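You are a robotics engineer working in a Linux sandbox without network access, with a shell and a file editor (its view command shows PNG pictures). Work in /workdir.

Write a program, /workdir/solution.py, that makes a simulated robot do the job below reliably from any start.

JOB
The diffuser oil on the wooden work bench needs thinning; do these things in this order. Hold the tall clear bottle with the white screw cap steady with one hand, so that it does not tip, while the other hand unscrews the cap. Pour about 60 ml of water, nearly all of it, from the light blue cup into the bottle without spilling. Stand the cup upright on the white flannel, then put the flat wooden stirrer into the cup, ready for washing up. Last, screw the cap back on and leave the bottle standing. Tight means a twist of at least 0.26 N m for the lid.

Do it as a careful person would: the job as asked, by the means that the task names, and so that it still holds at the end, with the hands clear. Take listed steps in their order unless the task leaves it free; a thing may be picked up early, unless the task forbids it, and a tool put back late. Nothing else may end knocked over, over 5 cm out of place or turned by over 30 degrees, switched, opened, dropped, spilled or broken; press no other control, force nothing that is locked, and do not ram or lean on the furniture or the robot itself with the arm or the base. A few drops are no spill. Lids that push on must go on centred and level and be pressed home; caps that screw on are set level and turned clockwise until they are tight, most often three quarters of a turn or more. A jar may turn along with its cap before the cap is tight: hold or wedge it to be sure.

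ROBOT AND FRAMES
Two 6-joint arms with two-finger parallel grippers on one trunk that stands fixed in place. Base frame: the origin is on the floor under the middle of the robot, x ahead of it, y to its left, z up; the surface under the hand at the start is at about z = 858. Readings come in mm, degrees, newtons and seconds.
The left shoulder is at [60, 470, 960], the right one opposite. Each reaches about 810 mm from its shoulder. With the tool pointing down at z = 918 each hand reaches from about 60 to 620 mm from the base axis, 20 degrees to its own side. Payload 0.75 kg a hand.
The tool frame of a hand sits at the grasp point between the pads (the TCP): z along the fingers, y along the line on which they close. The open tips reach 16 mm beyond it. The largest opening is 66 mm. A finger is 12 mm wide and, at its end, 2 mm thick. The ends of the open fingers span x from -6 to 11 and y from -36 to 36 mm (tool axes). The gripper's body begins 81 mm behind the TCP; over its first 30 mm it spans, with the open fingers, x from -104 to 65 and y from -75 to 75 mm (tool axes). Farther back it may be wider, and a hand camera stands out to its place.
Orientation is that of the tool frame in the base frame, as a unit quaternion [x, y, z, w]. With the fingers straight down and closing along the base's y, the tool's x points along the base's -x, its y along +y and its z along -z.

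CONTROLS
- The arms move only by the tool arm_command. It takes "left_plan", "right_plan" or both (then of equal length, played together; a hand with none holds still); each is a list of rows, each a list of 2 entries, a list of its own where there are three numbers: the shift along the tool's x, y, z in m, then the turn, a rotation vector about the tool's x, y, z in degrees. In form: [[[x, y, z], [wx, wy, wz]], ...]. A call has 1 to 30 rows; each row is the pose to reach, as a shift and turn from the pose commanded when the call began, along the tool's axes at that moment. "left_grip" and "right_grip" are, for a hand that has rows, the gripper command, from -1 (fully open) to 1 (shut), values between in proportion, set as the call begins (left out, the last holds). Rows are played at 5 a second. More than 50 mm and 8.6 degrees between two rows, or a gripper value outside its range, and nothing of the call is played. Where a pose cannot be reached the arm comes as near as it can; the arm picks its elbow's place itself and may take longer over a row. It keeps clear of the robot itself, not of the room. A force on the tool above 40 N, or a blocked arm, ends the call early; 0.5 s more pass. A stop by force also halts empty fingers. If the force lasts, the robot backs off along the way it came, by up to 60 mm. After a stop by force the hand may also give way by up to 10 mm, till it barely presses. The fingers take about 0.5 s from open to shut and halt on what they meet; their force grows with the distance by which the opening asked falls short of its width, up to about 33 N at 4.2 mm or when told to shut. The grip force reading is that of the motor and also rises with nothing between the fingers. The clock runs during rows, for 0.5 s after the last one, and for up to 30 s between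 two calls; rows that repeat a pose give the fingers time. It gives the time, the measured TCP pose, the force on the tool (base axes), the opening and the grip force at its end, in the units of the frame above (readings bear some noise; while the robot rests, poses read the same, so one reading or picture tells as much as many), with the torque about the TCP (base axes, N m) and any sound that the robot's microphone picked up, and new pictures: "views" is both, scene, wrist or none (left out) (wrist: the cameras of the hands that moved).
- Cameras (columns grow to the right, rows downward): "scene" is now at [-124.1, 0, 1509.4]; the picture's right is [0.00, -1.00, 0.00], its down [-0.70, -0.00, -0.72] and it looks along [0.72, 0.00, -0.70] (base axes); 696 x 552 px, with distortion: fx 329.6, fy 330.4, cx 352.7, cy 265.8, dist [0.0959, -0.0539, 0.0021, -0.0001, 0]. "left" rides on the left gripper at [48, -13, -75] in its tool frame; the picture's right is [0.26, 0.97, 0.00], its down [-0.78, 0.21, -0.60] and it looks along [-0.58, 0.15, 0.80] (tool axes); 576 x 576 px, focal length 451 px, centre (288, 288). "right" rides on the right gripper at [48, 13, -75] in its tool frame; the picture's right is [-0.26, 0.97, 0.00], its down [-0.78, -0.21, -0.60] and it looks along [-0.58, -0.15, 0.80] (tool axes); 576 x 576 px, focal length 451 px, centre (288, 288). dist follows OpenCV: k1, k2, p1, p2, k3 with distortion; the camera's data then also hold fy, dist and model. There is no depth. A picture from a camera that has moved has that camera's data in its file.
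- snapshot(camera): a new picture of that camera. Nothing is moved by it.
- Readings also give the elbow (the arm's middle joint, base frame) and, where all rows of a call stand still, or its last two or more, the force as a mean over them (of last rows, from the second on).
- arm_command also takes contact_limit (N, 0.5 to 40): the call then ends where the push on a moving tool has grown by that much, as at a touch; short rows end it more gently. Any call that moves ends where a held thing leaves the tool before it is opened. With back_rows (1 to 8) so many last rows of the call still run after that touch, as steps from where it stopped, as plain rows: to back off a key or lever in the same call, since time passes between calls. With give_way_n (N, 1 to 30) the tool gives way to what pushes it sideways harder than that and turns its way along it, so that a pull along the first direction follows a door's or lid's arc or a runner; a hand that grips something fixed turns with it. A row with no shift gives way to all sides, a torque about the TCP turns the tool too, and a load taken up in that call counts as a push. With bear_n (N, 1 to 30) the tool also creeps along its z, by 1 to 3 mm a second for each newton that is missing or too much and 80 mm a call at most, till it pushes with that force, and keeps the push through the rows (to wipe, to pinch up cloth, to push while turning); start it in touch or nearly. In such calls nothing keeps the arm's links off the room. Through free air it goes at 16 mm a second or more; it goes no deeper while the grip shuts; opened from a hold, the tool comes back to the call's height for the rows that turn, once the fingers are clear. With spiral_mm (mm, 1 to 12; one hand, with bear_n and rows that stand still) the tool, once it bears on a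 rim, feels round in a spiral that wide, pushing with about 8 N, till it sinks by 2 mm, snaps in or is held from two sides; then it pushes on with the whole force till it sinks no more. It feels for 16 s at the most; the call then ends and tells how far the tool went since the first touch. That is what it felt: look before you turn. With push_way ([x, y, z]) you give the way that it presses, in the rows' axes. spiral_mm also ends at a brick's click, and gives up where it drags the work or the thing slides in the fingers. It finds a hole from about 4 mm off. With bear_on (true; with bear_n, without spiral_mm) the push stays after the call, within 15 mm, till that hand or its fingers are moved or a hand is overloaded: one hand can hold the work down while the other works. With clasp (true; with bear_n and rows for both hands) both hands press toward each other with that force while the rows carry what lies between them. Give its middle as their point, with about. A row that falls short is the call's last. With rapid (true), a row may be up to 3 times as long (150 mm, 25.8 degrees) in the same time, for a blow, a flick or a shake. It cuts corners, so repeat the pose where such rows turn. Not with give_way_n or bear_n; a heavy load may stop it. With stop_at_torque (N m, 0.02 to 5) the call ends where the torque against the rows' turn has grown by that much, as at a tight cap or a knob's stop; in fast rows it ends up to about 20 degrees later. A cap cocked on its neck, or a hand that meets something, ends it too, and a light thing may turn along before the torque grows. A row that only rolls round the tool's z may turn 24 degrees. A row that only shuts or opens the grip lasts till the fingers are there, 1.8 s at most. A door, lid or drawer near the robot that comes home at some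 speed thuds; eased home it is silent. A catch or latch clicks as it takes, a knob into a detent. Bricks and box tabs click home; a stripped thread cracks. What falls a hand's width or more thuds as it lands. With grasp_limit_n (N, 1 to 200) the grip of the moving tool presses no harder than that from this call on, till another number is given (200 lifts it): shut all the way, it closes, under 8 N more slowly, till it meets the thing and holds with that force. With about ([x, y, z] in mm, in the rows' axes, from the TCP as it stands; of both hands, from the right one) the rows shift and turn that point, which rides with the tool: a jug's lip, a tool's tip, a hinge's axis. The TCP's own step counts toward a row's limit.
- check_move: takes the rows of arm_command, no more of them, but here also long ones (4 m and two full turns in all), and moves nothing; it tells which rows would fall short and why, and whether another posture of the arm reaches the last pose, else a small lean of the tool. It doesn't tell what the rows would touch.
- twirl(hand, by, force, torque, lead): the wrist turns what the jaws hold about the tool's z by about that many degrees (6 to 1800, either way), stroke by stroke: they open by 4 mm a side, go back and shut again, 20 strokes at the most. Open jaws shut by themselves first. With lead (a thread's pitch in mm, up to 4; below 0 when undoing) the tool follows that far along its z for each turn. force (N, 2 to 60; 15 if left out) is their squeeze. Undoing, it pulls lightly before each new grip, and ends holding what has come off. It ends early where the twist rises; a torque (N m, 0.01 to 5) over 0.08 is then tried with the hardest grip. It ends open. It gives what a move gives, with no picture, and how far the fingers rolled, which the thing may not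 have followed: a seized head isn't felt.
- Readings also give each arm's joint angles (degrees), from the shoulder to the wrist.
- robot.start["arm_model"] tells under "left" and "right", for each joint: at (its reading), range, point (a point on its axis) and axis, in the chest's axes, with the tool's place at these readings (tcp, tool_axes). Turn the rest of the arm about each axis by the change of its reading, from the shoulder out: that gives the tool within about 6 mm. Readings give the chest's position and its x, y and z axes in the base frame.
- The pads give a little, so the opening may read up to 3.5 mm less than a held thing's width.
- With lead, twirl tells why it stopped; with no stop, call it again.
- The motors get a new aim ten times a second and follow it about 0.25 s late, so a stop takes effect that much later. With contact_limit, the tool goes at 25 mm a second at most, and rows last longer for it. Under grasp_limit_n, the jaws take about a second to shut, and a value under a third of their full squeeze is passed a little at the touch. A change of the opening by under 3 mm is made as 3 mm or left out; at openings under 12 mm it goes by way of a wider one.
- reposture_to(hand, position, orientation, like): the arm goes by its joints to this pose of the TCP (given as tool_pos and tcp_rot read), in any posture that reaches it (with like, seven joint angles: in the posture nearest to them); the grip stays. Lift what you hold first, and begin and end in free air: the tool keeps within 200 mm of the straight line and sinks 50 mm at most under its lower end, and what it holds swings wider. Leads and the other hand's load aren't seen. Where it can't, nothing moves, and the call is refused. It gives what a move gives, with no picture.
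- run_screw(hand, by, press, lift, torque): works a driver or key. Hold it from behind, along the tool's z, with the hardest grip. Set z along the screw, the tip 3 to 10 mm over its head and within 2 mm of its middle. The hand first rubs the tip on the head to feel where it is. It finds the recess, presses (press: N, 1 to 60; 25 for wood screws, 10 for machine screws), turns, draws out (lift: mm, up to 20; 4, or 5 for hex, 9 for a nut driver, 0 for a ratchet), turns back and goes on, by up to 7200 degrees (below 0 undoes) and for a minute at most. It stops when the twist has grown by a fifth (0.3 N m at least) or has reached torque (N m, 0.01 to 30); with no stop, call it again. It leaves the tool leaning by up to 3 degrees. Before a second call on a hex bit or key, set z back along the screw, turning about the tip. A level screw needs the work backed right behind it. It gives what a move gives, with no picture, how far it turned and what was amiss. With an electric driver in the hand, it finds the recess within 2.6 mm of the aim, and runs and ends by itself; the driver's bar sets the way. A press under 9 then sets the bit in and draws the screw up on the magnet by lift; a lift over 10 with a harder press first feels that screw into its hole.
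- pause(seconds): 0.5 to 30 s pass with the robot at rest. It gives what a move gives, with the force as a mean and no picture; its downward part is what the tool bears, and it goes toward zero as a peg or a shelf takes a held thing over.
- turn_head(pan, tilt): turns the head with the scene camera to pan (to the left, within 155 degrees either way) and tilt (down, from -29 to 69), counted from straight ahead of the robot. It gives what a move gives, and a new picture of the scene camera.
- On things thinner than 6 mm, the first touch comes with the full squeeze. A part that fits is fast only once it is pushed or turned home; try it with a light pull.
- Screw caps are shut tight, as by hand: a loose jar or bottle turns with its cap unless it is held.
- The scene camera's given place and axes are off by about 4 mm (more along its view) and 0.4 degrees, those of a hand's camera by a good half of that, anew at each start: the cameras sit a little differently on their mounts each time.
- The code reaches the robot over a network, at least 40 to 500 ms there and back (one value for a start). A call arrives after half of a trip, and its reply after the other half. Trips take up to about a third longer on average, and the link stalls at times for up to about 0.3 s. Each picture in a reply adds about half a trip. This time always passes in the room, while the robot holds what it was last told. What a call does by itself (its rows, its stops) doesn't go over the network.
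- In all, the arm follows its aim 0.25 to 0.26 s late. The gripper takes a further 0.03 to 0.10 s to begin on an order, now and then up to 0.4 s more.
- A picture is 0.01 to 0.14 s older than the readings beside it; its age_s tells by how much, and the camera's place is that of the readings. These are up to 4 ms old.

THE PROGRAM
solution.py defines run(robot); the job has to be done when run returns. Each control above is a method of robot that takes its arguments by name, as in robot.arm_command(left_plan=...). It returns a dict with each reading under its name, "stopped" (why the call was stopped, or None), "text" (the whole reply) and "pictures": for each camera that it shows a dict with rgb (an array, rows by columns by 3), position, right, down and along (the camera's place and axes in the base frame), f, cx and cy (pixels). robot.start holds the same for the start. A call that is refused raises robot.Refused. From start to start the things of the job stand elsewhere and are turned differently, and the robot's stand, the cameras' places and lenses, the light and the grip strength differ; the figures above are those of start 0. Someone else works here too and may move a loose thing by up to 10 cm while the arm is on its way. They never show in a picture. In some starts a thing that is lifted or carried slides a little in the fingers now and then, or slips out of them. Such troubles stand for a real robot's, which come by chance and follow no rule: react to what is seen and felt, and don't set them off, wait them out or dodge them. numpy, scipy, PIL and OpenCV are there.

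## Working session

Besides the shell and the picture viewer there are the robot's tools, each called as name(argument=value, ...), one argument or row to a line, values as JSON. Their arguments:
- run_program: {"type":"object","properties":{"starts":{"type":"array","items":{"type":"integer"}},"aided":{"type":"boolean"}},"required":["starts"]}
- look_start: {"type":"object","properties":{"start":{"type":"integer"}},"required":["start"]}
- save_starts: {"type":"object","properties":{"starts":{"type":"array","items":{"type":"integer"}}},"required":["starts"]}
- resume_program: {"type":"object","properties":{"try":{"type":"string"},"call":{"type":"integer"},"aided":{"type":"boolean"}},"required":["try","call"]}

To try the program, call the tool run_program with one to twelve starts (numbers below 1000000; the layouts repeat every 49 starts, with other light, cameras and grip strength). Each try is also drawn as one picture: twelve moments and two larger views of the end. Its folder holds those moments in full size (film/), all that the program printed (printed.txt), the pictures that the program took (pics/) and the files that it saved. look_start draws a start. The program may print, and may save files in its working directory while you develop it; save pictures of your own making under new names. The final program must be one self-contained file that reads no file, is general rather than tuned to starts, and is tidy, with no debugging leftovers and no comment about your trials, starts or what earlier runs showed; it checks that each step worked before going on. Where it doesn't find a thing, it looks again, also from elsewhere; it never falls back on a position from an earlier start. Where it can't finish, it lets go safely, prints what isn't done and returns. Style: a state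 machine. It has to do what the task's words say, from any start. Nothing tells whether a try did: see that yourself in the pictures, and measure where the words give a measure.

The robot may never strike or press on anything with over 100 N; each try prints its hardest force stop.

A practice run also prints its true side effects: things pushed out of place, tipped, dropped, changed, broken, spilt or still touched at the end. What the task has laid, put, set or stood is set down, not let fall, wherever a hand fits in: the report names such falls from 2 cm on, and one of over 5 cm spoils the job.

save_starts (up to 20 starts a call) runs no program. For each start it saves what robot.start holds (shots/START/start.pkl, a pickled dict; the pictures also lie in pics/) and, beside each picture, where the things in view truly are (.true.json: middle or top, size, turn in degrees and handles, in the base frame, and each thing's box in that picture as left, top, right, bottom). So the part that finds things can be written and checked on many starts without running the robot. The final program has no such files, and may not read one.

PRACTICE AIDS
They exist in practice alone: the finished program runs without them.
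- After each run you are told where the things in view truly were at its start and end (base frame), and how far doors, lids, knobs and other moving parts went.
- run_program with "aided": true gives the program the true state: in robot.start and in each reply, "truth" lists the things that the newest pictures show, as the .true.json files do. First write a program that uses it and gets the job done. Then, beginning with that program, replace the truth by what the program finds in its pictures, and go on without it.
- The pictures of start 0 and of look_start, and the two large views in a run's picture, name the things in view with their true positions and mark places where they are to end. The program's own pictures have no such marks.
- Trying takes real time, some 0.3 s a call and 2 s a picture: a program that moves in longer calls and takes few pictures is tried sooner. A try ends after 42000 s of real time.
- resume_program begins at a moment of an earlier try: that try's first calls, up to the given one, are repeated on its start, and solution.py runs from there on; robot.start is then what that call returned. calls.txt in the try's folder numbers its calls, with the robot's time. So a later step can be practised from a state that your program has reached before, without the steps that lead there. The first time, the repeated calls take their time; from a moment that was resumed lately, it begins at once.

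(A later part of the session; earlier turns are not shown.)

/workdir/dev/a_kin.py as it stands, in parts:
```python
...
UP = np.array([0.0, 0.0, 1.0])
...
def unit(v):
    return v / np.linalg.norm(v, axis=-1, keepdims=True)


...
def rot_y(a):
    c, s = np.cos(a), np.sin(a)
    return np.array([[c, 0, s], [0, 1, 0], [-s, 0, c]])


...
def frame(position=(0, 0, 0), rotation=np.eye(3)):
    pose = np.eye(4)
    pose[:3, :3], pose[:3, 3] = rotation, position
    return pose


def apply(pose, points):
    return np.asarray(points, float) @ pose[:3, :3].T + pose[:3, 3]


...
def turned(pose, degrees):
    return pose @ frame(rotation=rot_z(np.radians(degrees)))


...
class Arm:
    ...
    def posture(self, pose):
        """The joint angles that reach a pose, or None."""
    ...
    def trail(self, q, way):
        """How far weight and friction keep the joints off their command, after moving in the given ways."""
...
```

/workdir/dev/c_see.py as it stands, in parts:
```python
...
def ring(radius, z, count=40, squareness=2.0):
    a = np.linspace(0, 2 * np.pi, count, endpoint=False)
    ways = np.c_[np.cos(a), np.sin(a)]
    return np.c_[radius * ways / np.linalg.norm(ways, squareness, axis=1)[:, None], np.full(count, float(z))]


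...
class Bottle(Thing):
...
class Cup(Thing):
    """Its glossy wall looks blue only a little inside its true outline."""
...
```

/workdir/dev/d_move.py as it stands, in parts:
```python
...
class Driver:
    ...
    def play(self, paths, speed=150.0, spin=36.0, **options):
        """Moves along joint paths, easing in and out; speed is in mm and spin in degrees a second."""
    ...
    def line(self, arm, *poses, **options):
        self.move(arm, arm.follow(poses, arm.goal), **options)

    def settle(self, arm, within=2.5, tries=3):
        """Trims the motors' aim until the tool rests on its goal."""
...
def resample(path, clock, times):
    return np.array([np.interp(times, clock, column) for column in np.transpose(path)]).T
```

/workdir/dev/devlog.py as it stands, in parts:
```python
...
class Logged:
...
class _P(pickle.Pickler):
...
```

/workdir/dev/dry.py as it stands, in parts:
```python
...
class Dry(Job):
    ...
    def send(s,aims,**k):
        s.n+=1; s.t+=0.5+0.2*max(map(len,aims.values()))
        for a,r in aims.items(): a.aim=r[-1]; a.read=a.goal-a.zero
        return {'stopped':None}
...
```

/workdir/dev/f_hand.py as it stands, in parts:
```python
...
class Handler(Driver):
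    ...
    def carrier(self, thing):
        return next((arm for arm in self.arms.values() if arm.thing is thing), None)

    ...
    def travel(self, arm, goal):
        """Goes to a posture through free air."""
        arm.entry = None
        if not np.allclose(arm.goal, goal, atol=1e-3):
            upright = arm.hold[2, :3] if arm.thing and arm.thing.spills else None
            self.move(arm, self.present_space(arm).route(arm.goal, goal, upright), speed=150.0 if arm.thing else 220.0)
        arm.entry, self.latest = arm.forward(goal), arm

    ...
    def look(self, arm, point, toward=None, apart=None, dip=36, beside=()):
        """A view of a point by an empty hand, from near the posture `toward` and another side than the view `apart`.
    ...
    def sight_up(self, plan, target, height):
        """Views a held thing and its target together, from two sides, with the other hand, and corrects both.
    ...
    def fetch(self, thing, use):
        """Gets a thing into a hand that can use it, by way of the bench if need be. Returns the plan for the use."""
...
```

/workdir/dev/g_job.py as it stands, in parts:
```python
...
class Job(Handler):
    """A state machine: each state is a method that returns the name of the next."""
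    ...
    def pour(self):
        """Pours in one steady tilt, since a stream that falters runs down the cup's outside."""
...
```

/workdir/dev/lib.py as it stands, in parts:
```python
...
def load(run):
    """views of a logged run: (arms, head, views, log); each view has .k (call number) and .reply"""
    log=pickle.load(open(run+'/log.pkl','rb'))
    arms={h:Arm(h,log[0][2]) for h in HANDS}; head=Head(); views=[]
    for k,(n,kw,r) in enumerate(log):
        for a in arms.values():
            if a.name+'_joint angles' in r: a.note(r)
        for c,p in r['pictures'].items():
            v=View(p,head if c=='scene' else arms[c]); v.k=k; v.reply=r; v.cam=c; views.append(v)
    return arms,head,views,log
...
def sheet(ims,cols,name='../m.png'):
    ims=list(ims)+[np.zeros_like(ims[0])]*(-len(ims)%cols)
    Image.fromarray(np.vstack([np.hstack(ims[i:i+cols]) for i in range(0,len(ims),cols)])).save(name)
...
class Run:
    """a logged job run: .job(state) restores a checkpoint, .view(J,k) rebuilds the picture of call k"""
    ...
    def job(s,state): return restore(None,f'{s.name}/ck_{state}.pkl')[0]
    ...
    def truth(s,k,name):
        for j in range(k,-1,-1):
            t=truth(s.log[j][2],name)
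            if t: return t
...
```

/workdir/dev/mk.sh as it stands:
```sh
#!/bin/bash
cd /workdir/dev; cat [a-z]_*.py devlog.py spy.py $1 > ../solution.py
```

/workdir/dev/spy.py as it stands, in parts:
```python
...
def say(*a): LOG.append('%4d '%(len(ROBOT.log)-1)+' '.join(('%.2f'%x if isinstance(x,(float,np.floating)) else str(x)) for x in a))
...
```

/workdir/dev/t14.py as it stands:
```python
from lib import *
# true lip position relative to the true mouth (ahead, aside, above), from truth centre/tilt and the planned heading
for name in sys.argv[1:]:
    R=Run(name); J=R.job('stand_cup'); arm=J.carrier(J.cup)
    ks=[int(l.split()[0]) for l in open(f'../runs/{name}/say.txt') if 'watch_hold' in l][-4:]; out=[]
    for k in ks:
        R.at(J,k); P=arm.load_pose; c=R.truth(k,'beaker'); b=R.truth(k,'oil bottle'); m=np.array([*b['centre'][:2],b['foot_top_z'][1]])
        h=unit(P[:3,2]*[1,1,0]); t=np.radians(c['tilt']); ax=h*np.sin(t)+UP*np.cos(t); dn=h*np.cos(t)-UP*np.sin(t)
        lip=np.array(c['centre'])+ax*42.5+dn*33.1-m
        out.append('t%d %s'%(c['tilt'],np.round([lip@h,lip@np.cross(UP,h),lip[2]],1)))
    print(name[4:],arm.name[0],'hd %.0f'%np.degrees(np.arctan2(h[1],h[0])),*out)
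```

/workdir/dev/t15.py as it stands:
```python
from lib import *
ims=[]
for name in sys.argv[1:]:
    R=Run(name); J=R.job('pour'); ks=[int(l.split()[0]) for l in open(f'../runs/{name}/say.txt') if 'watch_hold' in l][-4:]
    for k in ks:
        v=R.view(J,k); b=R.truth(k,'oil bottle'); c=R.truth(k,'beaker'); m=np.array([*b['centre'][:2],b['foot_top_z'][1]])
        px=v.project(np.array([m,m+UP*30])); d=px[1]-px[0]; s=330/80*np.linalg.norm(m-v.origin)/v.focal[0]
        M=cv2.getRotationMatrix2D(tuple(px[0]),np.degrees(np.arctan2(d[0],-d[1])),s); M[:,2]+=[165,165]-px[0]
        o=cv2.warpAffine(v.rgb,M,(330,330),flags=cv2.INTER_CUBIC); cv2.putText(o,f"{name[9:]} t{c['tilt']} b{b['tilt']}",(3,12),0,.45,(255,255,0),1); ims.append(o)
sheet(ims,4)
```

View /workdir/m1.png

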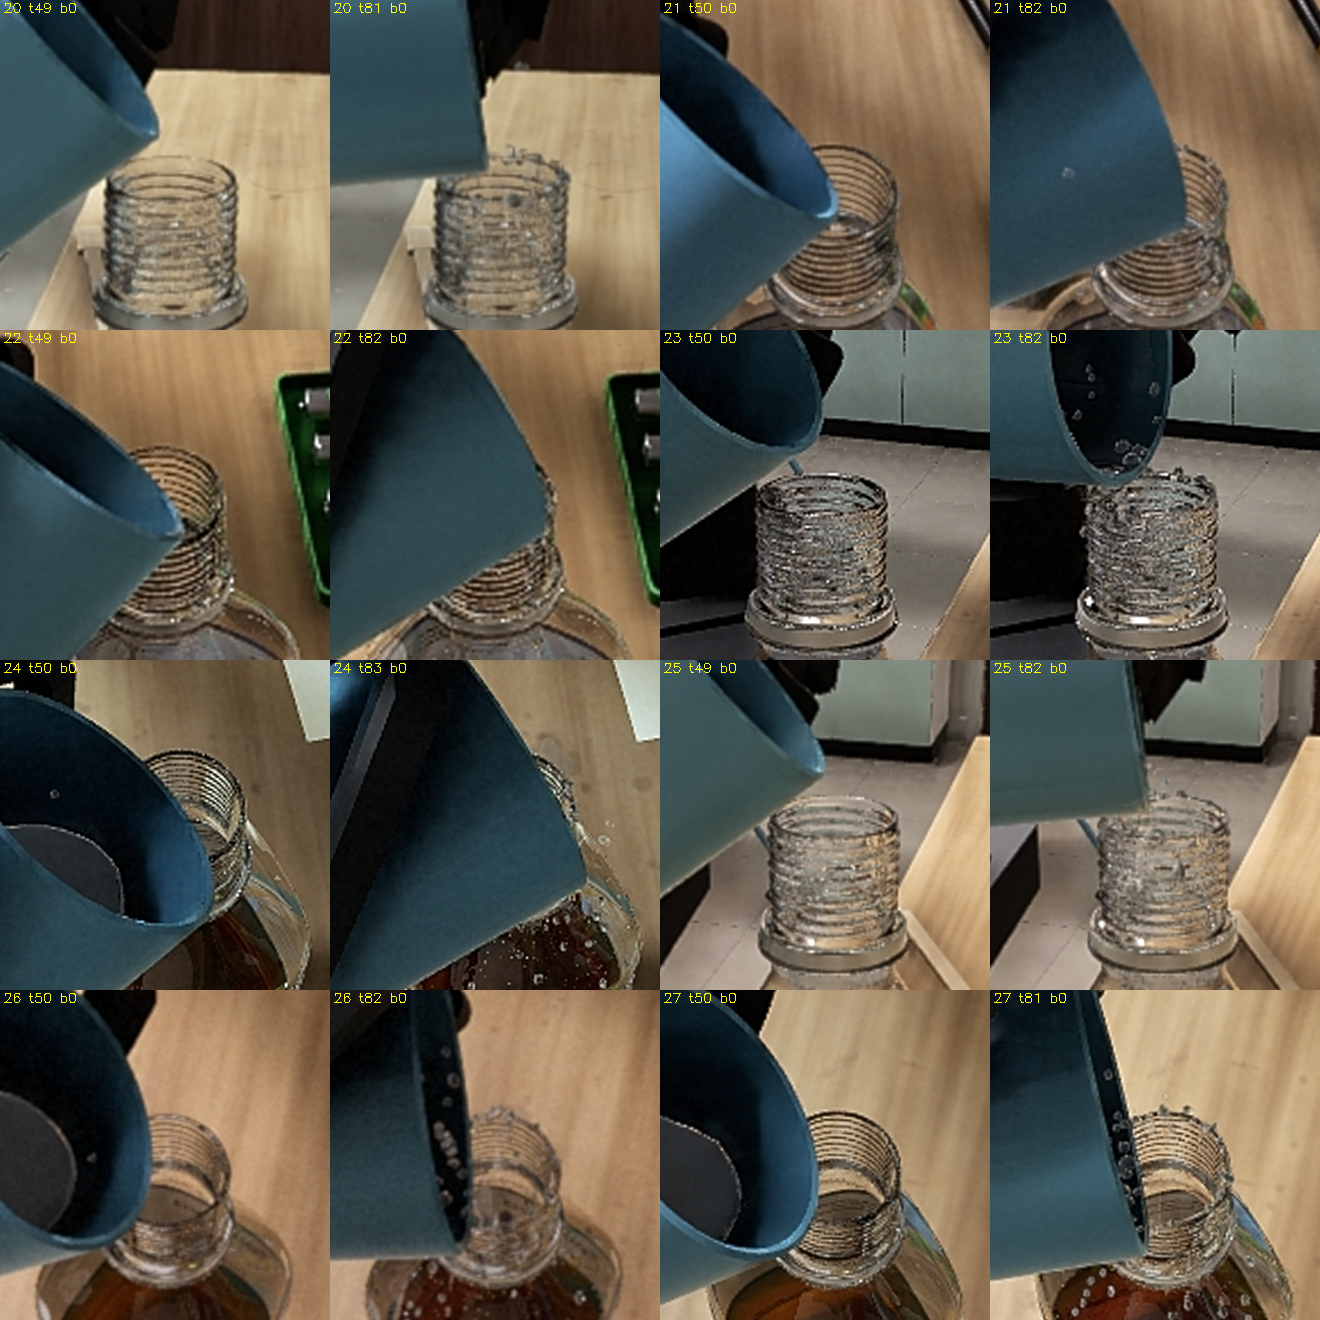

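View /workdir/m.png

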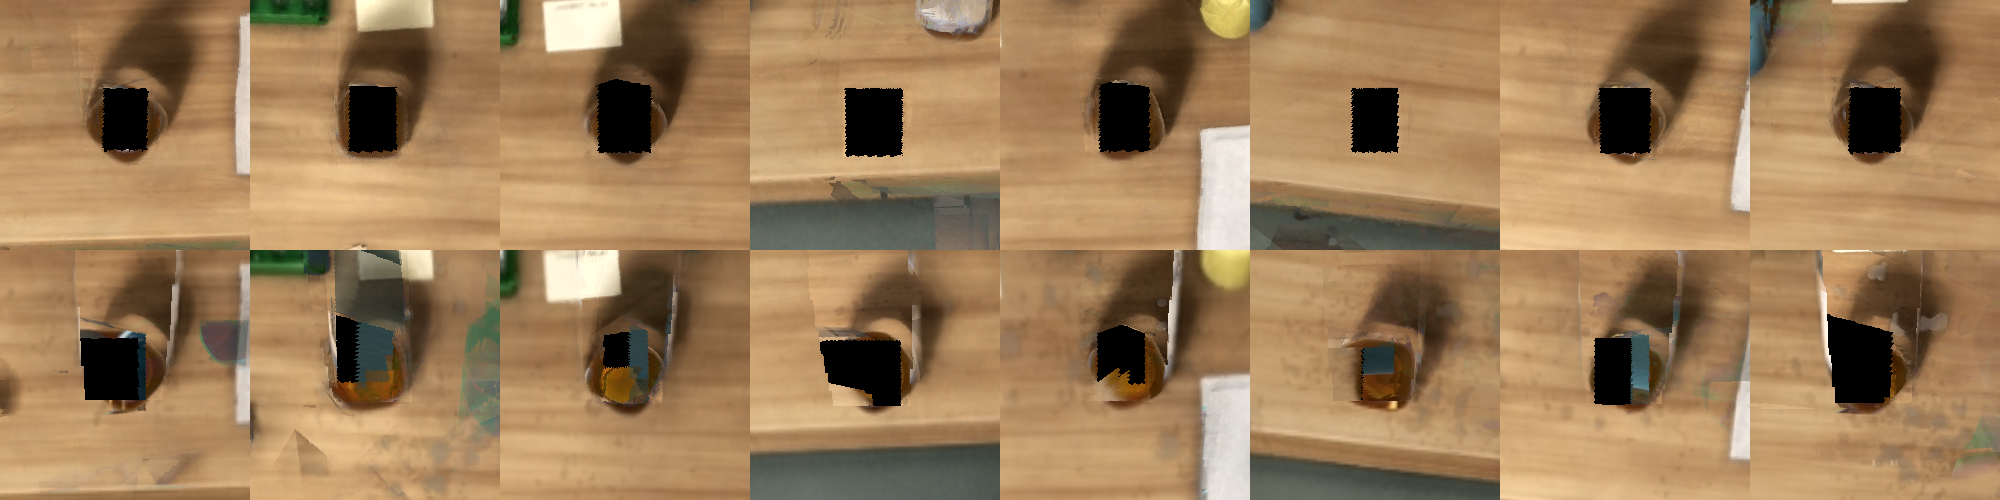

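```bash
cd /workdir/dev; ls ../runs | grep -E "^0(2[6-9]|3[01])" | tr '\n' ' '; R=$(ls ../runs | grep ^031 | head -12); for r in $R; do python t14.py $r 2>&1 | tail -1; done; grep -n "watch_hold\|==" ../runs/034_start27/say.txt; sed -n '150,200p' ../runs/034_start27/calls.txt | cut -c1-110
```

```text
026_start3 027_start3 028_start10 028_start17 028_start19 028_start2 028_start4 028_start6 028_start8 028_start9 029_start2 030_start10 030_start4 030_start6 030_start8 031_start10 031_start16 031_start17 031_start19 031_start29 031_start37 031_start4 031_start7 031_start8 031_start9 start10 l hd 30 t54 [ 2.4  0.5 14.2] t67 [ 1.  -0.7  7.1] t76 [0.  0.7 6.2] t82 [0.2 1.4 5.1]
start16 l hd 10 t54 [ 3.8 -1.4 14.2] t66 [ 2.3 -1.6  9. ] t75 [ 0.6 -1.5  6. ] t81 [ 1.1 -2.2  5. ]
start17 l hd 10 t54 [ 3.2  0.5 13.2] t66 [1.8 1.5 8. ] t75 [0.1 1.5 5. ] t81 [1.8 1.8 4. ]
start19 l hd 20 t54 [ 1.3 -1.5 12.2] t66 [ 0.7 -1.6  8. ] t75 [ 0.2 -1.3  5. ] t81 [ 0.9 -1.3  5. ]
FileNotFoundError: [Errno 2] No such file or directory: '/workdir/runs/031_start29/log.pkl'
start37 r hd 100 t54 [ 3.2  0.4 15.2] t66 [ 2.6  0.8 11. ] t75 [2.1 1.4 8. ] t82 [2.2 1.  5.1]
start4 l hd 20 t53 [ 2.6 -0.8 14.1] t65 [ 1.2 -0.4  9. ] t74 [ 0.9 -0.1  5.9] t80 [ 1.7 -0.4  4.8]
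start7 l hd 20 t54 [ 3.2 -1.9 13.2] t66 [ 2.2 -3.3  9. ] t75 [ 0.8 -2.4  6. ] t82 [ 0.1 -2.3  4.1]
start8 r hd -50 t54 [ 3.4  0.2 14.2] t66 [ 1.2 -0.3  9. ] t75 [ 0.7 -0.6  5. ] t81 [ 1.1 -0.3  5. ]
start9 l hd 20 t54 [ 1.6 -0.2 14.2] t66 [-0.9  0.1 10. ] t75 [-2.6 -0.3  7. ] t81 [-3.2 -0.9  6. ]
1:   0 == calibrate_arms 0s
2:  24 == find_things 84s
7:  24 == unscrew 128s
19:  61 == pour 266s
32:  95 watch_hold held cup [-0.4  0.1  0.4 -0.1  0.2 -0. ] 1.00
33:  98 watch_hold held cup [ 0.5 -0.   0.   0.1 -0.2 -0. ] 0.94
34: 100 == stand_cup 1283s
49: 139 == dip_stirrer 6275s
63: 174 == end 8844s
150 366.5 s arm_command
151 367.9 s arm_command
152 369.7 s arm_command
153 371.7 s arm_command
154 372.0 s snapshot
155 378.5 s arm_command
156 384.6 s arm_command
157 388.6 s arm_command
158 388.9 s snapshot
159 391.3 s arm_command
160 391.5 s snapshot
161 392.9 s turn_head
162 393.7 s snapshot
163 395.4 s arm_command
164 397.9 s arm_command
165 400.9 s arm_command
166 402.6 s arm_command
167 405.0 s arm_command
168 408.4 s arm_command
169 413.3 s arm_command
170 417.8 s arm_command
171 421.9 s arm_command
172 422.1 s snapshot
173 426.3 s arm_command
174 427.5 s turn_head
```

```bash
cd /workdir/dev; python t15.py 031_start7 031_start9 031_start16 031_start19; sed -n '90,102p' ../runs/034_start27/calls.txt
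```

```text
90 244.6 s snapshot
91 246.1 s turn_head
92 247.6 s snapshot
93 249.8 s arm_command
94 251.0 s arm_command
95 251.3 s snapshot
96 255.5 s arm_command
97 259.3 s pause
98 259.6 s snapshot
99 264.0 s arm_command
100 268.0 s arm_command
101 270.9 s arm_command
102 271.2 s snapshot
```

View /workdir/m.png

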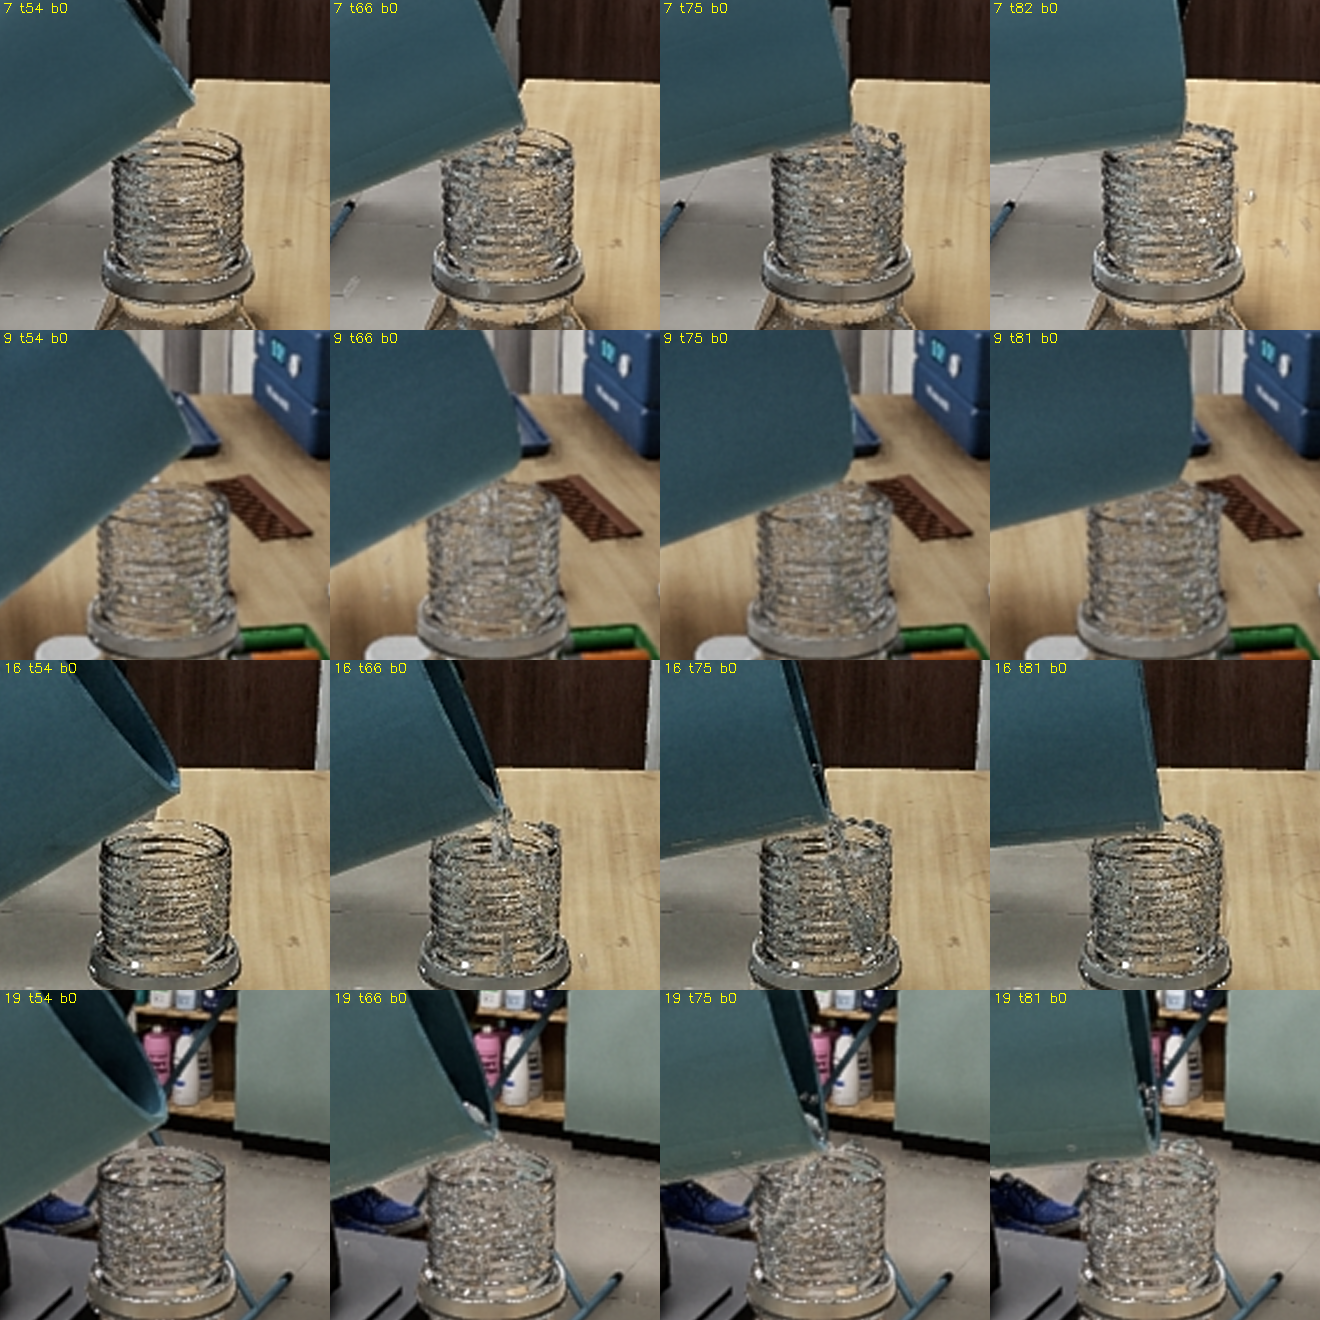

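```bash
cd /workdir/dev; mkdir -p ../bak7; cp [a-z]_*.py ../bak7/
cat > mkpre.py <<'E'
from lib import *
class Done(Exception): pass
class Replay:
    Refused=type('R',(Exception,),{})
    def __init__(s,log,k,end): s.log,s.k,s.end=log,k,end
    def __getattr__(s,n):
        def f(**kw):
            s.k+=1
            if s.k>s.end: raise Done
            assert s.log[s.k][0]==n,(s.k,n,s.log[s.k][0]); return s.log[s.k][2]
        return f
for name in sys.argv[1:]:
    R=Run(name); L=open(f'../runs/{name}/say.txt').read().split('\n')
    k0=[int(l.split()[0]) for l in L if '== pour' in l][0]; k1=[int(l.split()[0]) for l in L if 'watch_hold' in l][0]
    J=R.job('pour'); J.robot=Replay(R.log,k0,k1); su=Job.sight_up
    def w(s,*a): s.stances=su(s,*a); return s.stances
    Job.sight_up=w
    try: J.pour()
    except Done: pass
    del Job.sight_up
    J.robot=Logged.__new__(Logged); J.views=[]
    os.makedirs('../runs/pre',exist_ok=True)
    with open(f'../runs/pre/{name}.pkl','wb') as f: _P(f).dump((J,'pour'))
    print(name,k0,k1)
E
python mkpre.py 034_start27 034_start20 2>&1 | tail -5
cat > pourexp2.py <<'E'
import os
SETS=eval(open('/workdir/dev/sets.txt').read())
for IDX in range(99):
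    try: os.mkdir('/workdir/dev/lock/%d'%IDX); break
    except FileExistsError: pass
PAR=SETS[IDX%len(SETS)]; say('PAR',IDX,PAR); print(PAR)
def _lip(J,arm,r):
    P=arm.load_pose; c=truth(r,'beaker'); b=truth(r,'oil bottle'); m=np.array([*b['centre'][:2],b['foot_top_z'][1]])
    h=unit(P[:3,2]*[1,1,0]); t=np.radians(c['tilt']); ax=h*np.sin(t)+UP*np.cos(t); dn=h*np.cos(t)-UP*np.sin(t)
    lip=np.array(c['centre'])+ax*42.5+dn*33.1-m
    s='LIP %s %s %s'%(c['tilt'],b['tilt'],np.round([lip@h,lip@np.cross(UP,h),lip[2]],1)); say(s); print(s); return lip
def _stream(J,arm,goals):
    aims=[]
    for q in goals:
        step=q-arm.goal; arm.way=np.clip(arm.way+step/np.radians(0.08),-1,1); arm.trim=arm.trim*np.exp(-np.abs(step).max()/0.5); arm.goal=q
        aims.append(q-arm.zero-arm.trail(q,arm.way)+arm.trim)
    return J.send({arm:aims})
def _pour(self):
    arm=self.carrier(self.cup); S=self.stances[4]; h=unit(S[:3,2]*[1,1,0]); heading=np.degrees(np.arctan2(h[1],h[0]))
    base=turned(frame(self.bottle.place+UP*Bottle.MOUTH),heading); spin=rot_y(np.radians(-50))@base[:3,:3].T@S[:3,:3]
    def goal(tilt,ahead):
        above=PAR['gap']+np.clip((ahead+15)*np.tan(np.radians(86.4-tilt)),0,30)
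        return arm.posture(base@frame((ahead,PAR['side'],above),rot_y(np.radians(tilt)))@frame((-Cup.RIM,0,-Cup.HEIGHT),spin)@arm.hold)
    self.play({arm:[goal(52,PAR['k'][0][0][2])]},speed=30.,spin=8.); self.settle(arm,1.0)
    _lip(self,arm,self.robot.snapshot(camera=arm.other.name))
    for K in PAR['k']:
        K=np.array(K,float); T=np.arange(K[0,0]+.2,K[-1,0]+.01,.2)
        _stream(self,arm,[goal(*r) for r in resample(K[:,1:],K[:,0],T)])
        _lip(self,arm,self.robot.snapshot(camera=arm.other.name))
    return None
Job.pour=_pour
E
cat > sets.txt <<'E'
[dict(gap=3.5,side=5,k=[[(0,52,0),(3.8,82.3,0),(5.0,82.3,0),(6,68,0)]])]
E
rm -rf lock; mkdir -m 777 lock; echo "{'ck':'pre/034_start27.pkl','state':'pour','fix':'pourexp2.py'}" > par.txt; ./mk.sh main.py
```

```text
Traceback (most recent call last):
  File "/workdir/dev/mkpre.py", line 23, in <module>
    with open(f'../runs/pre/{name}.pkl','wb') as f: _P(f).dump((J,'pour'))
                                                    ^^
NameError: name '_P' is not defined. Did you mean: 'UP'?
```

```bash
cd /workdir/dev; sed -i '1a from lib import _P' mkpre.py; python mkpre.py 034_start27 034_start20 2>&1 | tail -5
```

```text
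034_start27 61 95
034_start20 71 104
```

resume_program(
  try="034_start27",
  call=95,
  aided=true,
)

```text
start 27: the program ran to its end; ended at 269 s after 7 calls; force stops 0; side effects: beaker tipped; beaker is still touched; picture: runs/035_start27/film.png
truly, at the start (base frame, mm): diffuser oil bottle middle [425.0, 7.0, 959.0], turned 39.0 degrees; soaking beaker middle [498.0, 140.0, 895.0], turned -70.0 degrees; face flannel middle [360.0, -289.0, 856.0], its own corners [[288.0, -201.0, 856.0], [273.0, -357.0, 856.0], [429.0, -375.0, 856.0], [444.0, -218.0, 856.0]], 100% lying open; wooden stirrer middle [297.0, 260.0, 856.0], turned 100.0 degrees; stud press lever middle [587.0, -432.0, 1080.0], turned to -0.0 degrees (shut 0.0, open 32.0); leather tab middle [521.0, -467.0, 857.0], turned -106.0 degrees; leather tab middle [527.0, -368.0, 857.0], turned -86.0 degrees; stud press ram middle [653.0, -436.0, 970.0], slid to 0.0 (shut 0.0, open 37.0); spare brush head middle [590.0, 457.0, 860.0], turned -104.0 degrees; sponge middle [607.0, -533.0, 869.0]; make-up brush middle [587.0, 332.0, 860.0], turned -82.0 degrees; label roll middle [564.0, -260.0, 868.0], turned -94.0 degrees
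truly, at the end (base frame, mm): diffuser oil bottle middle [425.0, 8.0, 959.0], turned 38.0 degrees; soaking beaker middle [373.0, -5.0, 1088.0], turned -80.0 degrees; face flannel middle [360.0, -289.0, 856.0], its own corners [[288.0, -201.0, 856.0], [273.0, -357.0, 856.0], [429.0, -375.0, 856.0], [444.0, -218.0, 856.0]], 100% lying open; wooden stirrer middle [297.0, 260.0, 856.0], turned 100.0 degrees; electric toothbrush power button middle [590.0, -101.0, 953.0], slid to -0.0 (shut 0.0, open 3.0); electric toothbrush middle [605.0, -102.0, 960.0], turned -94.0 degrees; laundry tag middle [572.0, 10.0, 853.0], turned -89.0 degrees; rechargeable battery middle [587.0, 93.0, 864.0], turned -94.0 degrees; rechargeable battery middle [589.0, 123.0, 864.0], turned -94.0 degrees; battery tray middle [590.0, 139.0, 859.0], turned -94.0 degrees; rechargeable battery middle [591.0, 155.0, 864.0], turned -94.0 degrees; rechargeable battery middle [593.0, 183.0, 864.0], turned -94.0 degrees; salt scoop middle [663.0, 75.0, 868.0], turned -94.0 degrees; label roll middle [564.0, -260.0, 868.0], turned -94.0 degrees; laundry tag middle [644.0, -185.0, 853.0], turned -101.0 degrees; lid middle [469.0, 332.0, 868.0], turned 63.0 degrees
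truly, parts that move: stud press lever turns from 0 (shut) to 32 (open) degrees: -0 at the start, -0 to -0 on the way, -0 at the end; stud press ram slides from 0 (shut) to 37 (open) mm: 0 at the start, 0 to 0 on the way, 0 at the end; hot towel cabinet door turns from 0 (shut) to 88 (open) degrees: 0 at the start, 0 to 0 on the way, 0 at the end; label printer print button slides from 0 (shut) to 3 (open) mm: -0 at the start, -0 to -0 on the way, -0 at the end; battery tester test button slides from 0 (shut) to 3 (open) mm: -0 at the start, -0 to -0 on the way, -0 at the end; ultraviolet steriliser start button slides from 0 (shut) to 3 (open) mm: -0 at the start, -0 to -0 on the way, -0 at the end; left bench unit top drawer slides from 0 (shut) to 504 (open) mm: 0 at the start, 0 to 0 on the way, 0 at the end; ultrasonic cleaner start button slides from 0 (shut) to 3 (open) mm: -0 at the start, -0 to -0 on the way, -0 at the end
{'gap': 3.5, 'side': 5, 'k': [[(0, 52, 0), (3.8, 82.3, 0), (5.0, 82.3, 0), (6, 68, 0)]]}
LIP 51 0 [ 0.2  4.2 11. ]
LIP 67 0 [-1.2  5.7  8.1]
```

```bash
cd /workdir/dev; cat ../runs/035_start27/say.txt; cat > sets.txt <<'E'
[dict(gap=2.5,side=0,k=[[(0,52,-3),(.7,60,-3),(1.7,72,-5.5),(2.6,82.3,-5.5),(6,82.3,-5.5)],[(0,82.3,-5.5),(1,65,-4)]]),
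dict(gap=3.5,side=8,k=[[(0,52,0),(3.8,82.3,0),(5.0,82.3,0),(6,68,0)]])]
E
rm -rf lock; mkdir -m 777 lock
```

```text
   0 PAR 0 {'gap': 3.5, 'side': 5, 'k': [[(0, 52, 0), (3.8, 82.3, 0), (5.0, 82.3, 0), (6, 68, 0)]]}
   0 == pour 0s
   5 LIP 51 0 [ 0.2  4.2 11. ]
   7 LIP 67 0 [-1.2  5.7  8.1]
   7 == end 930s
```

resume_program(
  try="034_start27",
  call=95,
  aided=true,
)

```text
start 27: the program ran to its end; ended at 271 s after 9 calls; force stops 0; side effects: beaker tipped; beaker is still touched; picture: runs/036_start27/film.png
truly, at the start (base frame, mm): diffuser oil bottle middle [425.0, 7.0, 959.0], turned 39.0 degrees; soaking beaker middle [498.0, 140.0, 895.0], turned -70.0 degrees; face flannel middle [360.0, -289.0, 856.0], its own corners [[288.0, -201.0, 856.0], [273.0, -357.0, 856.0], [429.0, -375.0, 856.0], [444.0, -218.0, 856.0]], 100% lying open; wooden stirrer middle [297.0, 260.0, 856.0], turned 100.0 degrees; stud press lever middle [587.0, -432.0, 1080.0], turned to -0.0 degrees (shut 0.0, open 32.0); leather tab middle [521.0, -467.0, 857.0], turned -106.0 degrees; leather tab middle [527.0, -368.0, 857.0], turned -86.0 degrees; stud press ram middle [653.0, -436.0, 970.0], slid to 0.0 (shut 0.0, open 37.0); spare brush head middle [590.0, 457.0, 860.0], turned -104.0 degrees; sponge middle [607.0, -533.0, 869.0]; make-up brush middle [587.0, 332.0, 860.0], turned -82.0 degrees; label roll middle [564.0, -260.0, 868.0], turned -94.0 degrees
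truly, at the end (base frame, mm): diffuser oil bottle middle [425.0, 8.0, 959.0], turned 38.0 degrees; soaking beaker middle [370.0, -11.0, 1084.0], turned -82.0 degrees; face flannel middle [360.0, -289.0, 856.0], its own corners [[288.0, -201.0, 856.0], [273.0, -357.0, 856.0], [429.0, -375.0, 856.0], [444.0, -218.0, 856.0]], 100% lying open; wooden stirrer middle [297.0, 260.0, 856.0], turned 100.0 degrees; electric toothbrush power button middle [590.0, -101.0, 953.0], slid to -0.0 (shut 0.0, open 3.0); electric toothbrush middle [605.0, -102.0, 960.0], turned -94.0 degrees; laundry tag middle [572.0, 10.0, 853.0], turned -89.0 degrees; rechargeable battery middle [587.0, 93.0, 864.0], turned -94.0 degrees; rechargeable battery middle [589.0, 123.0, 864.0], turned -94.0 degrees; battery tray middle [590.0, 139.0, 859.0], turned -94.0 degrees; rechargeable battery middle [591.0, 155.0, 864.0], turned -94.0 degrees; rechargeable battery middle [593.0, 183.0, 864.0], turned -94.0 degrees; salt scoop middle [663.0, 75.0, 868.0], turned -94.0 degrees; label roll middle [564.0, -260.0, 868.0], turned -94.0 degrees; laundry tag middle [644.0, -185.0, 853.0], turned -101.0 degrees; lid middle [469.0, 332.0, 868.0], turned 63.0 degrees
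truly, parts that move: stud press lever turns from 0 (shut) to 32 (open) degrees: -0 at the start, -0 to -0 on the way, -0 at the end; stud press ram slides from 0 (shut) to 37 (open) mm: 0 at the start, 0 to 0 on the way, 0 at the end; electric toothbrush power button slides from 0 (shut) to 3 (open) mm: -0 at the start, -0 to -0 on the way, -0 at the end
{'gap': 2.5, 'side': 0, 'k': [[(0, 52, -3), (0.7, 60, -3), (1.7, 72, -5.5), (2.6, 82.3, -5.5), (6, 82.3, -5.5)], [(0, 82.3, -5.5), (1, 65, -4)]]}
LIP 51 0 [-4.1 -0.3 17. ]
LIP 82 0 [-5.9 -1.1  1.1]
LIP 64 0 [-5.5  0.6  6.9]
```

```bash
cd /workdir/dev; cat ../runs/036_start27/say.txt | tail -1; ls ../runs/036_start27/film ../runs/036_start27/pics ../runs/035_start27/film ../runs/034_start27/film; python - <<'E'
from PIL import Image
import glob
print(Image.open('../runs/036_start27/film.png').size, Image.open(sorted(glob.glob('../runs/036_start27/film/*'))[-1]).size)
E
```

```text
   9 == end 1150s
../runs/034_start27/film:
00_0s.png
01_17s.png
02_44s.png
03_87s.png
04_109s.png
05_139s.png
06_179s.png
07_220s.png
08_273s.png
09_315s.png
10_379s.png
11_428s.png

../runs/035_start27/film:
00_0s.png
01_17s.png
02_33s.png
03_49s.png
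04_87s.png
05_106s.png
06_119s.png
07_145s.png
08_174s.png
09_206s.png
10_233s.png
11_269s.png

../runs/036_start27/film:
00_251s.png
01_251s.png
02_251s.png
03_268s.png
04_268s.png
05_268s.png
06_268s.png
07_268s.png
08_268s.png
09_271s.png
10_271s.png
11_271s.png

../runs/036_start27/pics:
125_right.json
125_right.png
130_right.json
130_right.png
133_right.json
133_right.png
135_right.json
135_right.png
(1280, 1000) (640, 400)
```

View /workdir/runs/036_start27/film.png

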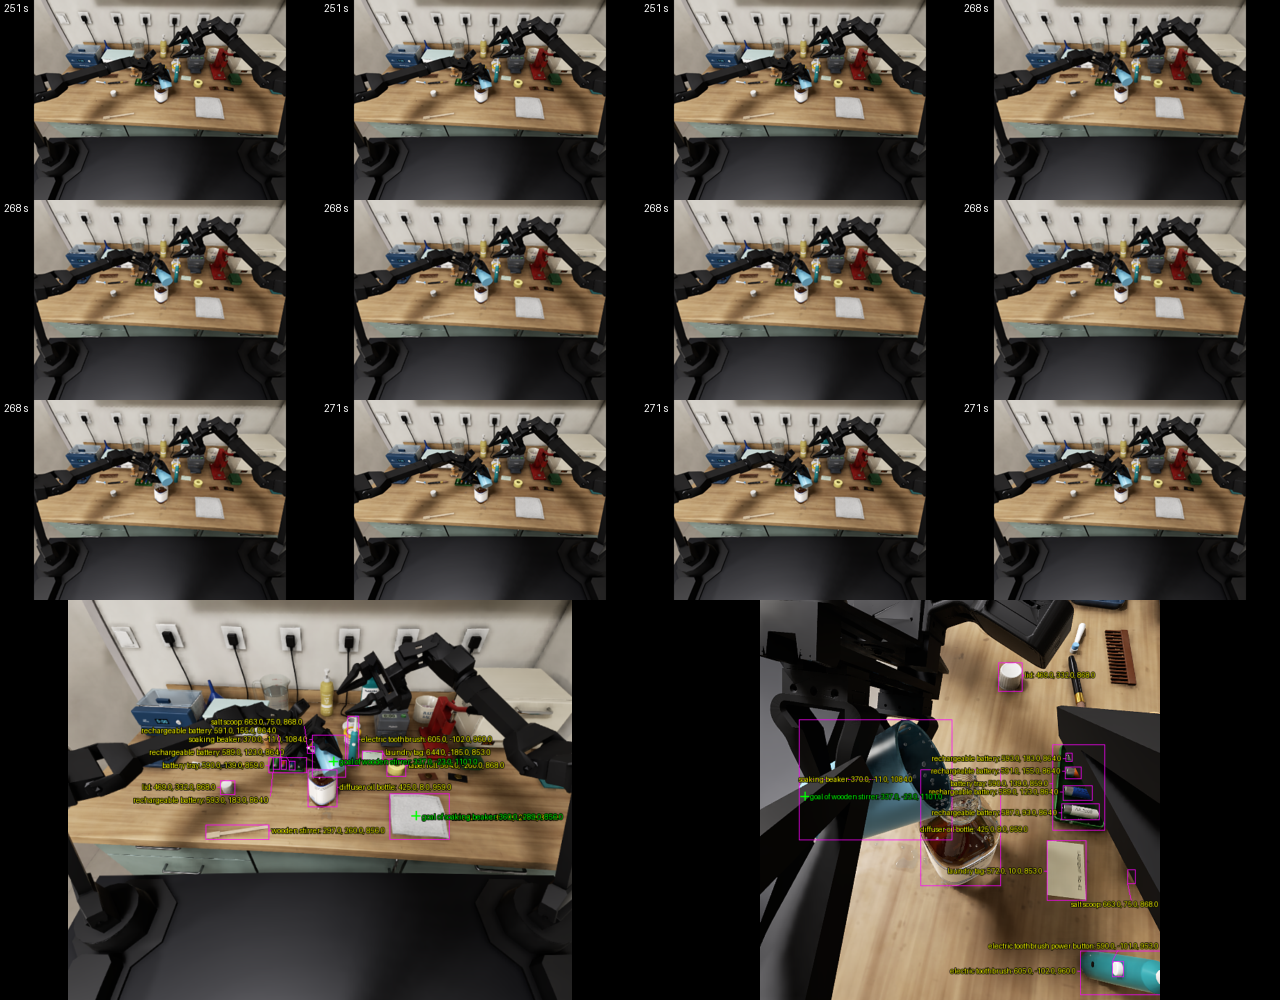

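```bash
cd /workdir/dev; cat > t22.py <<'E'
from lib import *
ims=[];ds=[]
for name,k0,k1 in (('034_start27',95,98),('035_start27',5,7),('036_start27',5,9)):
    R=Run(name); a,b=[list(R.log[k][2]['pictures'].values())[0]['rgb'] for k in (k0,k1)]
    la,lb=[np.log(cv2.GaussianBlur(x.astype(np.float32),(0,0),1.2)+5) for x in (a,b)]
    d=(lb-la)[...,0]; d-=np.median(d)
    ims.append(b); ds.append(np.repeat((128-d*700).clip(0,255).astype(np.uint8)[...,None],3,2))
sheet(ims+ds,3)
E
python t22.py
```

```text
(no output)
```

View /workdir/m.png

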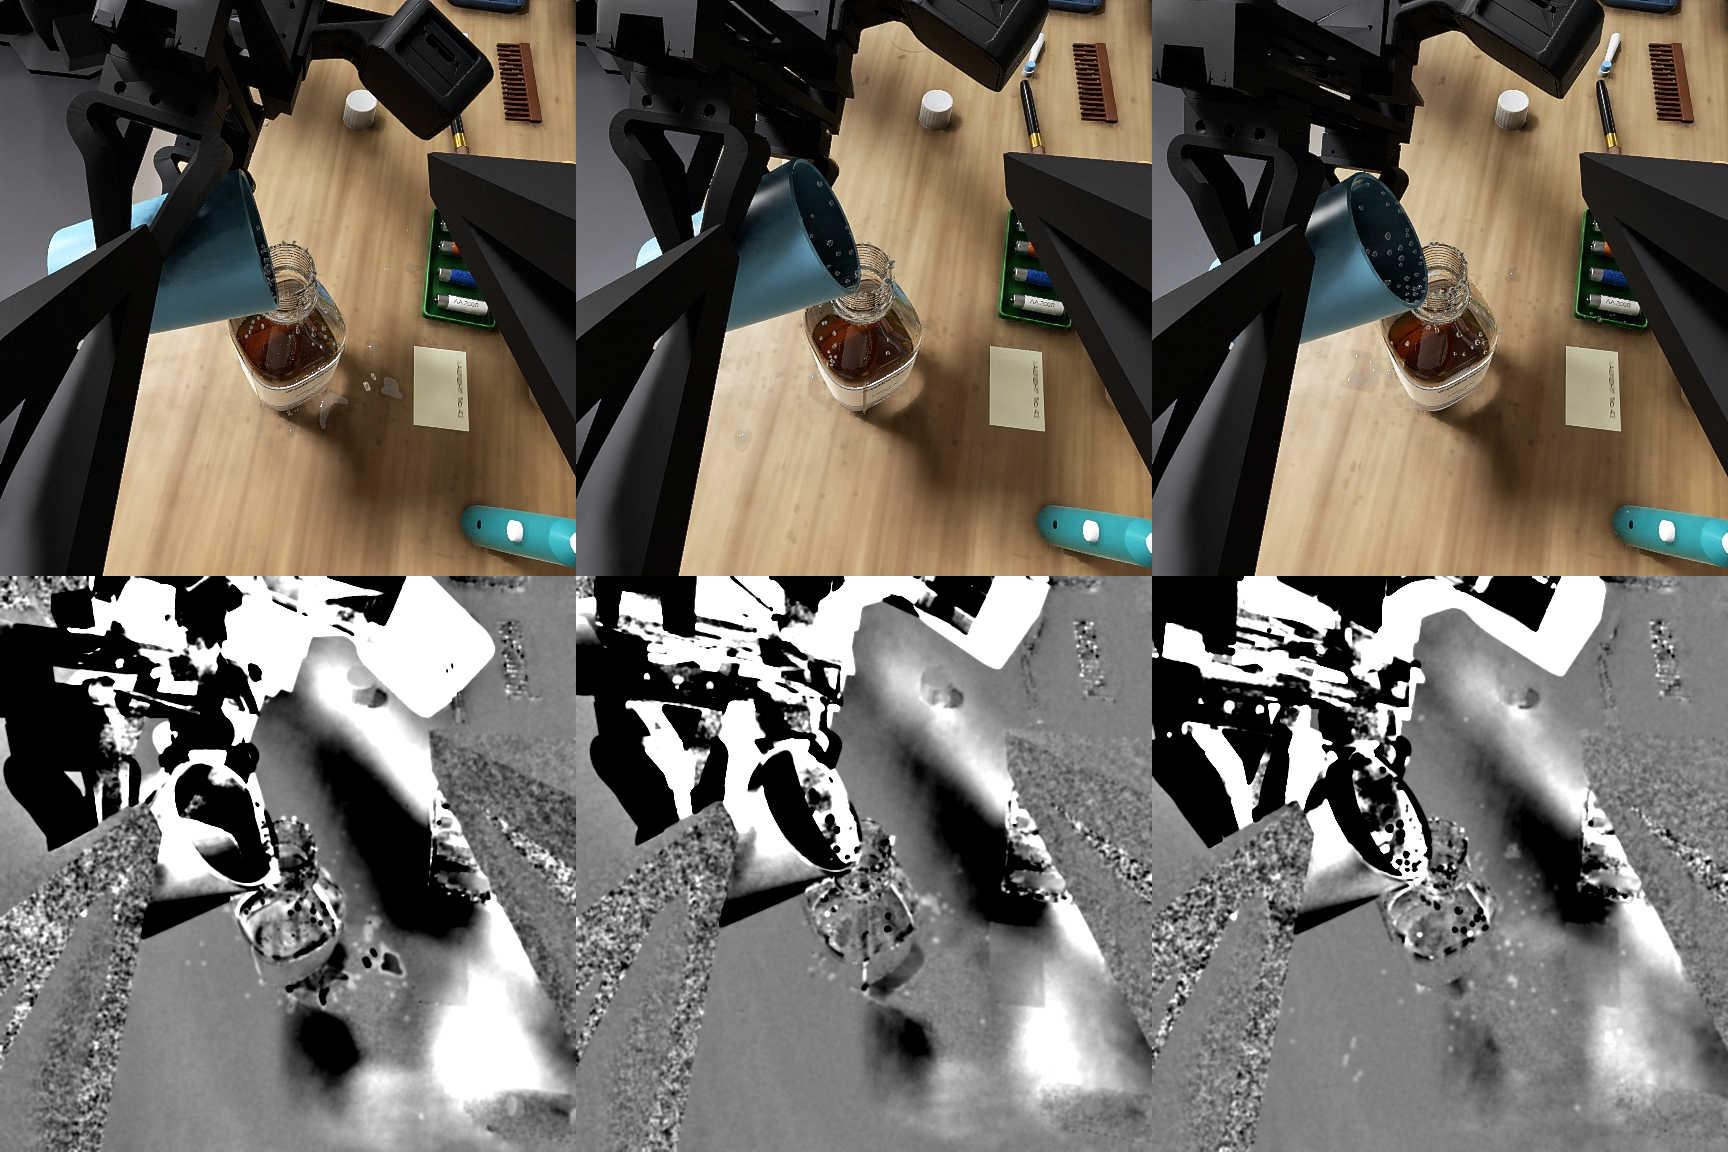

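```bash
cd /workdir/dev; python - <<'E'
s=open('pourexp2.py').read()
i=s.index('def _pour')
s=s[:i]+'''def _pour(self):
    plan = self.fetch(self.cup, self.pouring)
    arm = plan.arm
    self.travel(arm, plan.path[0])
    self.line(arm, *[stance @ arm.hold for stance in plan.stances[1:4]], speed=80.0, spin=18.0)
    stances = self.sight_up(plan, self.bottle, 190)
    S=stances[4]; h=unit(S[:3,2]*[1,1,0]); heading=np.degrees(np.arctan2(h[1],h[0]))
    self.whim=8*arm.side*np.cross(UP,h)
    self.look(arm.other,self.bottle.place+UP*90,dip=60,beside=plan.path)
    true=_lip(self,arm,ROBOT.log[-1][2]); est=apply(arm.load_pose,ring(33.1,85,360)); est=est[est[:,2].argmin()]-self.bottle.place-UP*213
    say('ERR',true-est)
    base=turned(frame(self.bottle.place+est-true+UP*Bottle.MOUTH),heading); spin=rot_y(np.radians(-50))@base[:3,:3].T@S[:3,:3]
    def goal(tilt,ahead):
        above=PAR['gap']+np.clip((ahead+15)*np.tan(np.radians(86.4-tilt)),0,30)
        return arm.posture(base@frame((ahead,-arm.side*PAR['side'],above),rot_y(np.radians(tilt)))@frame((-Cup.RIM,0,-Cup.HEIGHT),spin)@arm.hold)
    self.play({arm:[goal(t,PAR['k'][0][0][2]) for t in (48,50)]},speed=30.,spin=8.); self.settle(arm,1.5)
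    _lip(self,arm,self.robot.snapshot(camera=arm.other.name))
    for K in PAR['k']:
        K=np.array(K,float); T=np.arange(K[0,0]+.2,K[-1,0]+.01,.2)
        _stream(self,arm,[goal(*r) for r in resample(K[:,1:],K[:,0],T)])
        _lip(self,arm,self.robot.snapshot(camera=arm.other.name))
    return None
Job.pour=_pour
'''
open('pourexp3.py','w').write(s.replace('; print(s)',''))
E
cat > sets.txt <<'E'
[dict(gap=3,side=2,k=[[(0,50,a),(T,82.3,a)],[(0,82.3,a),(1.4,50,a)]]) for T in (4,6) for a in (-7,-3,2,6)]
E
rm -rf lock; mkdir -m 777 lock; echo "{'fix':'pourexp3.py','cap':2500}" > par.txt; ./mk.sh main.py
```

```text
(no output)
```

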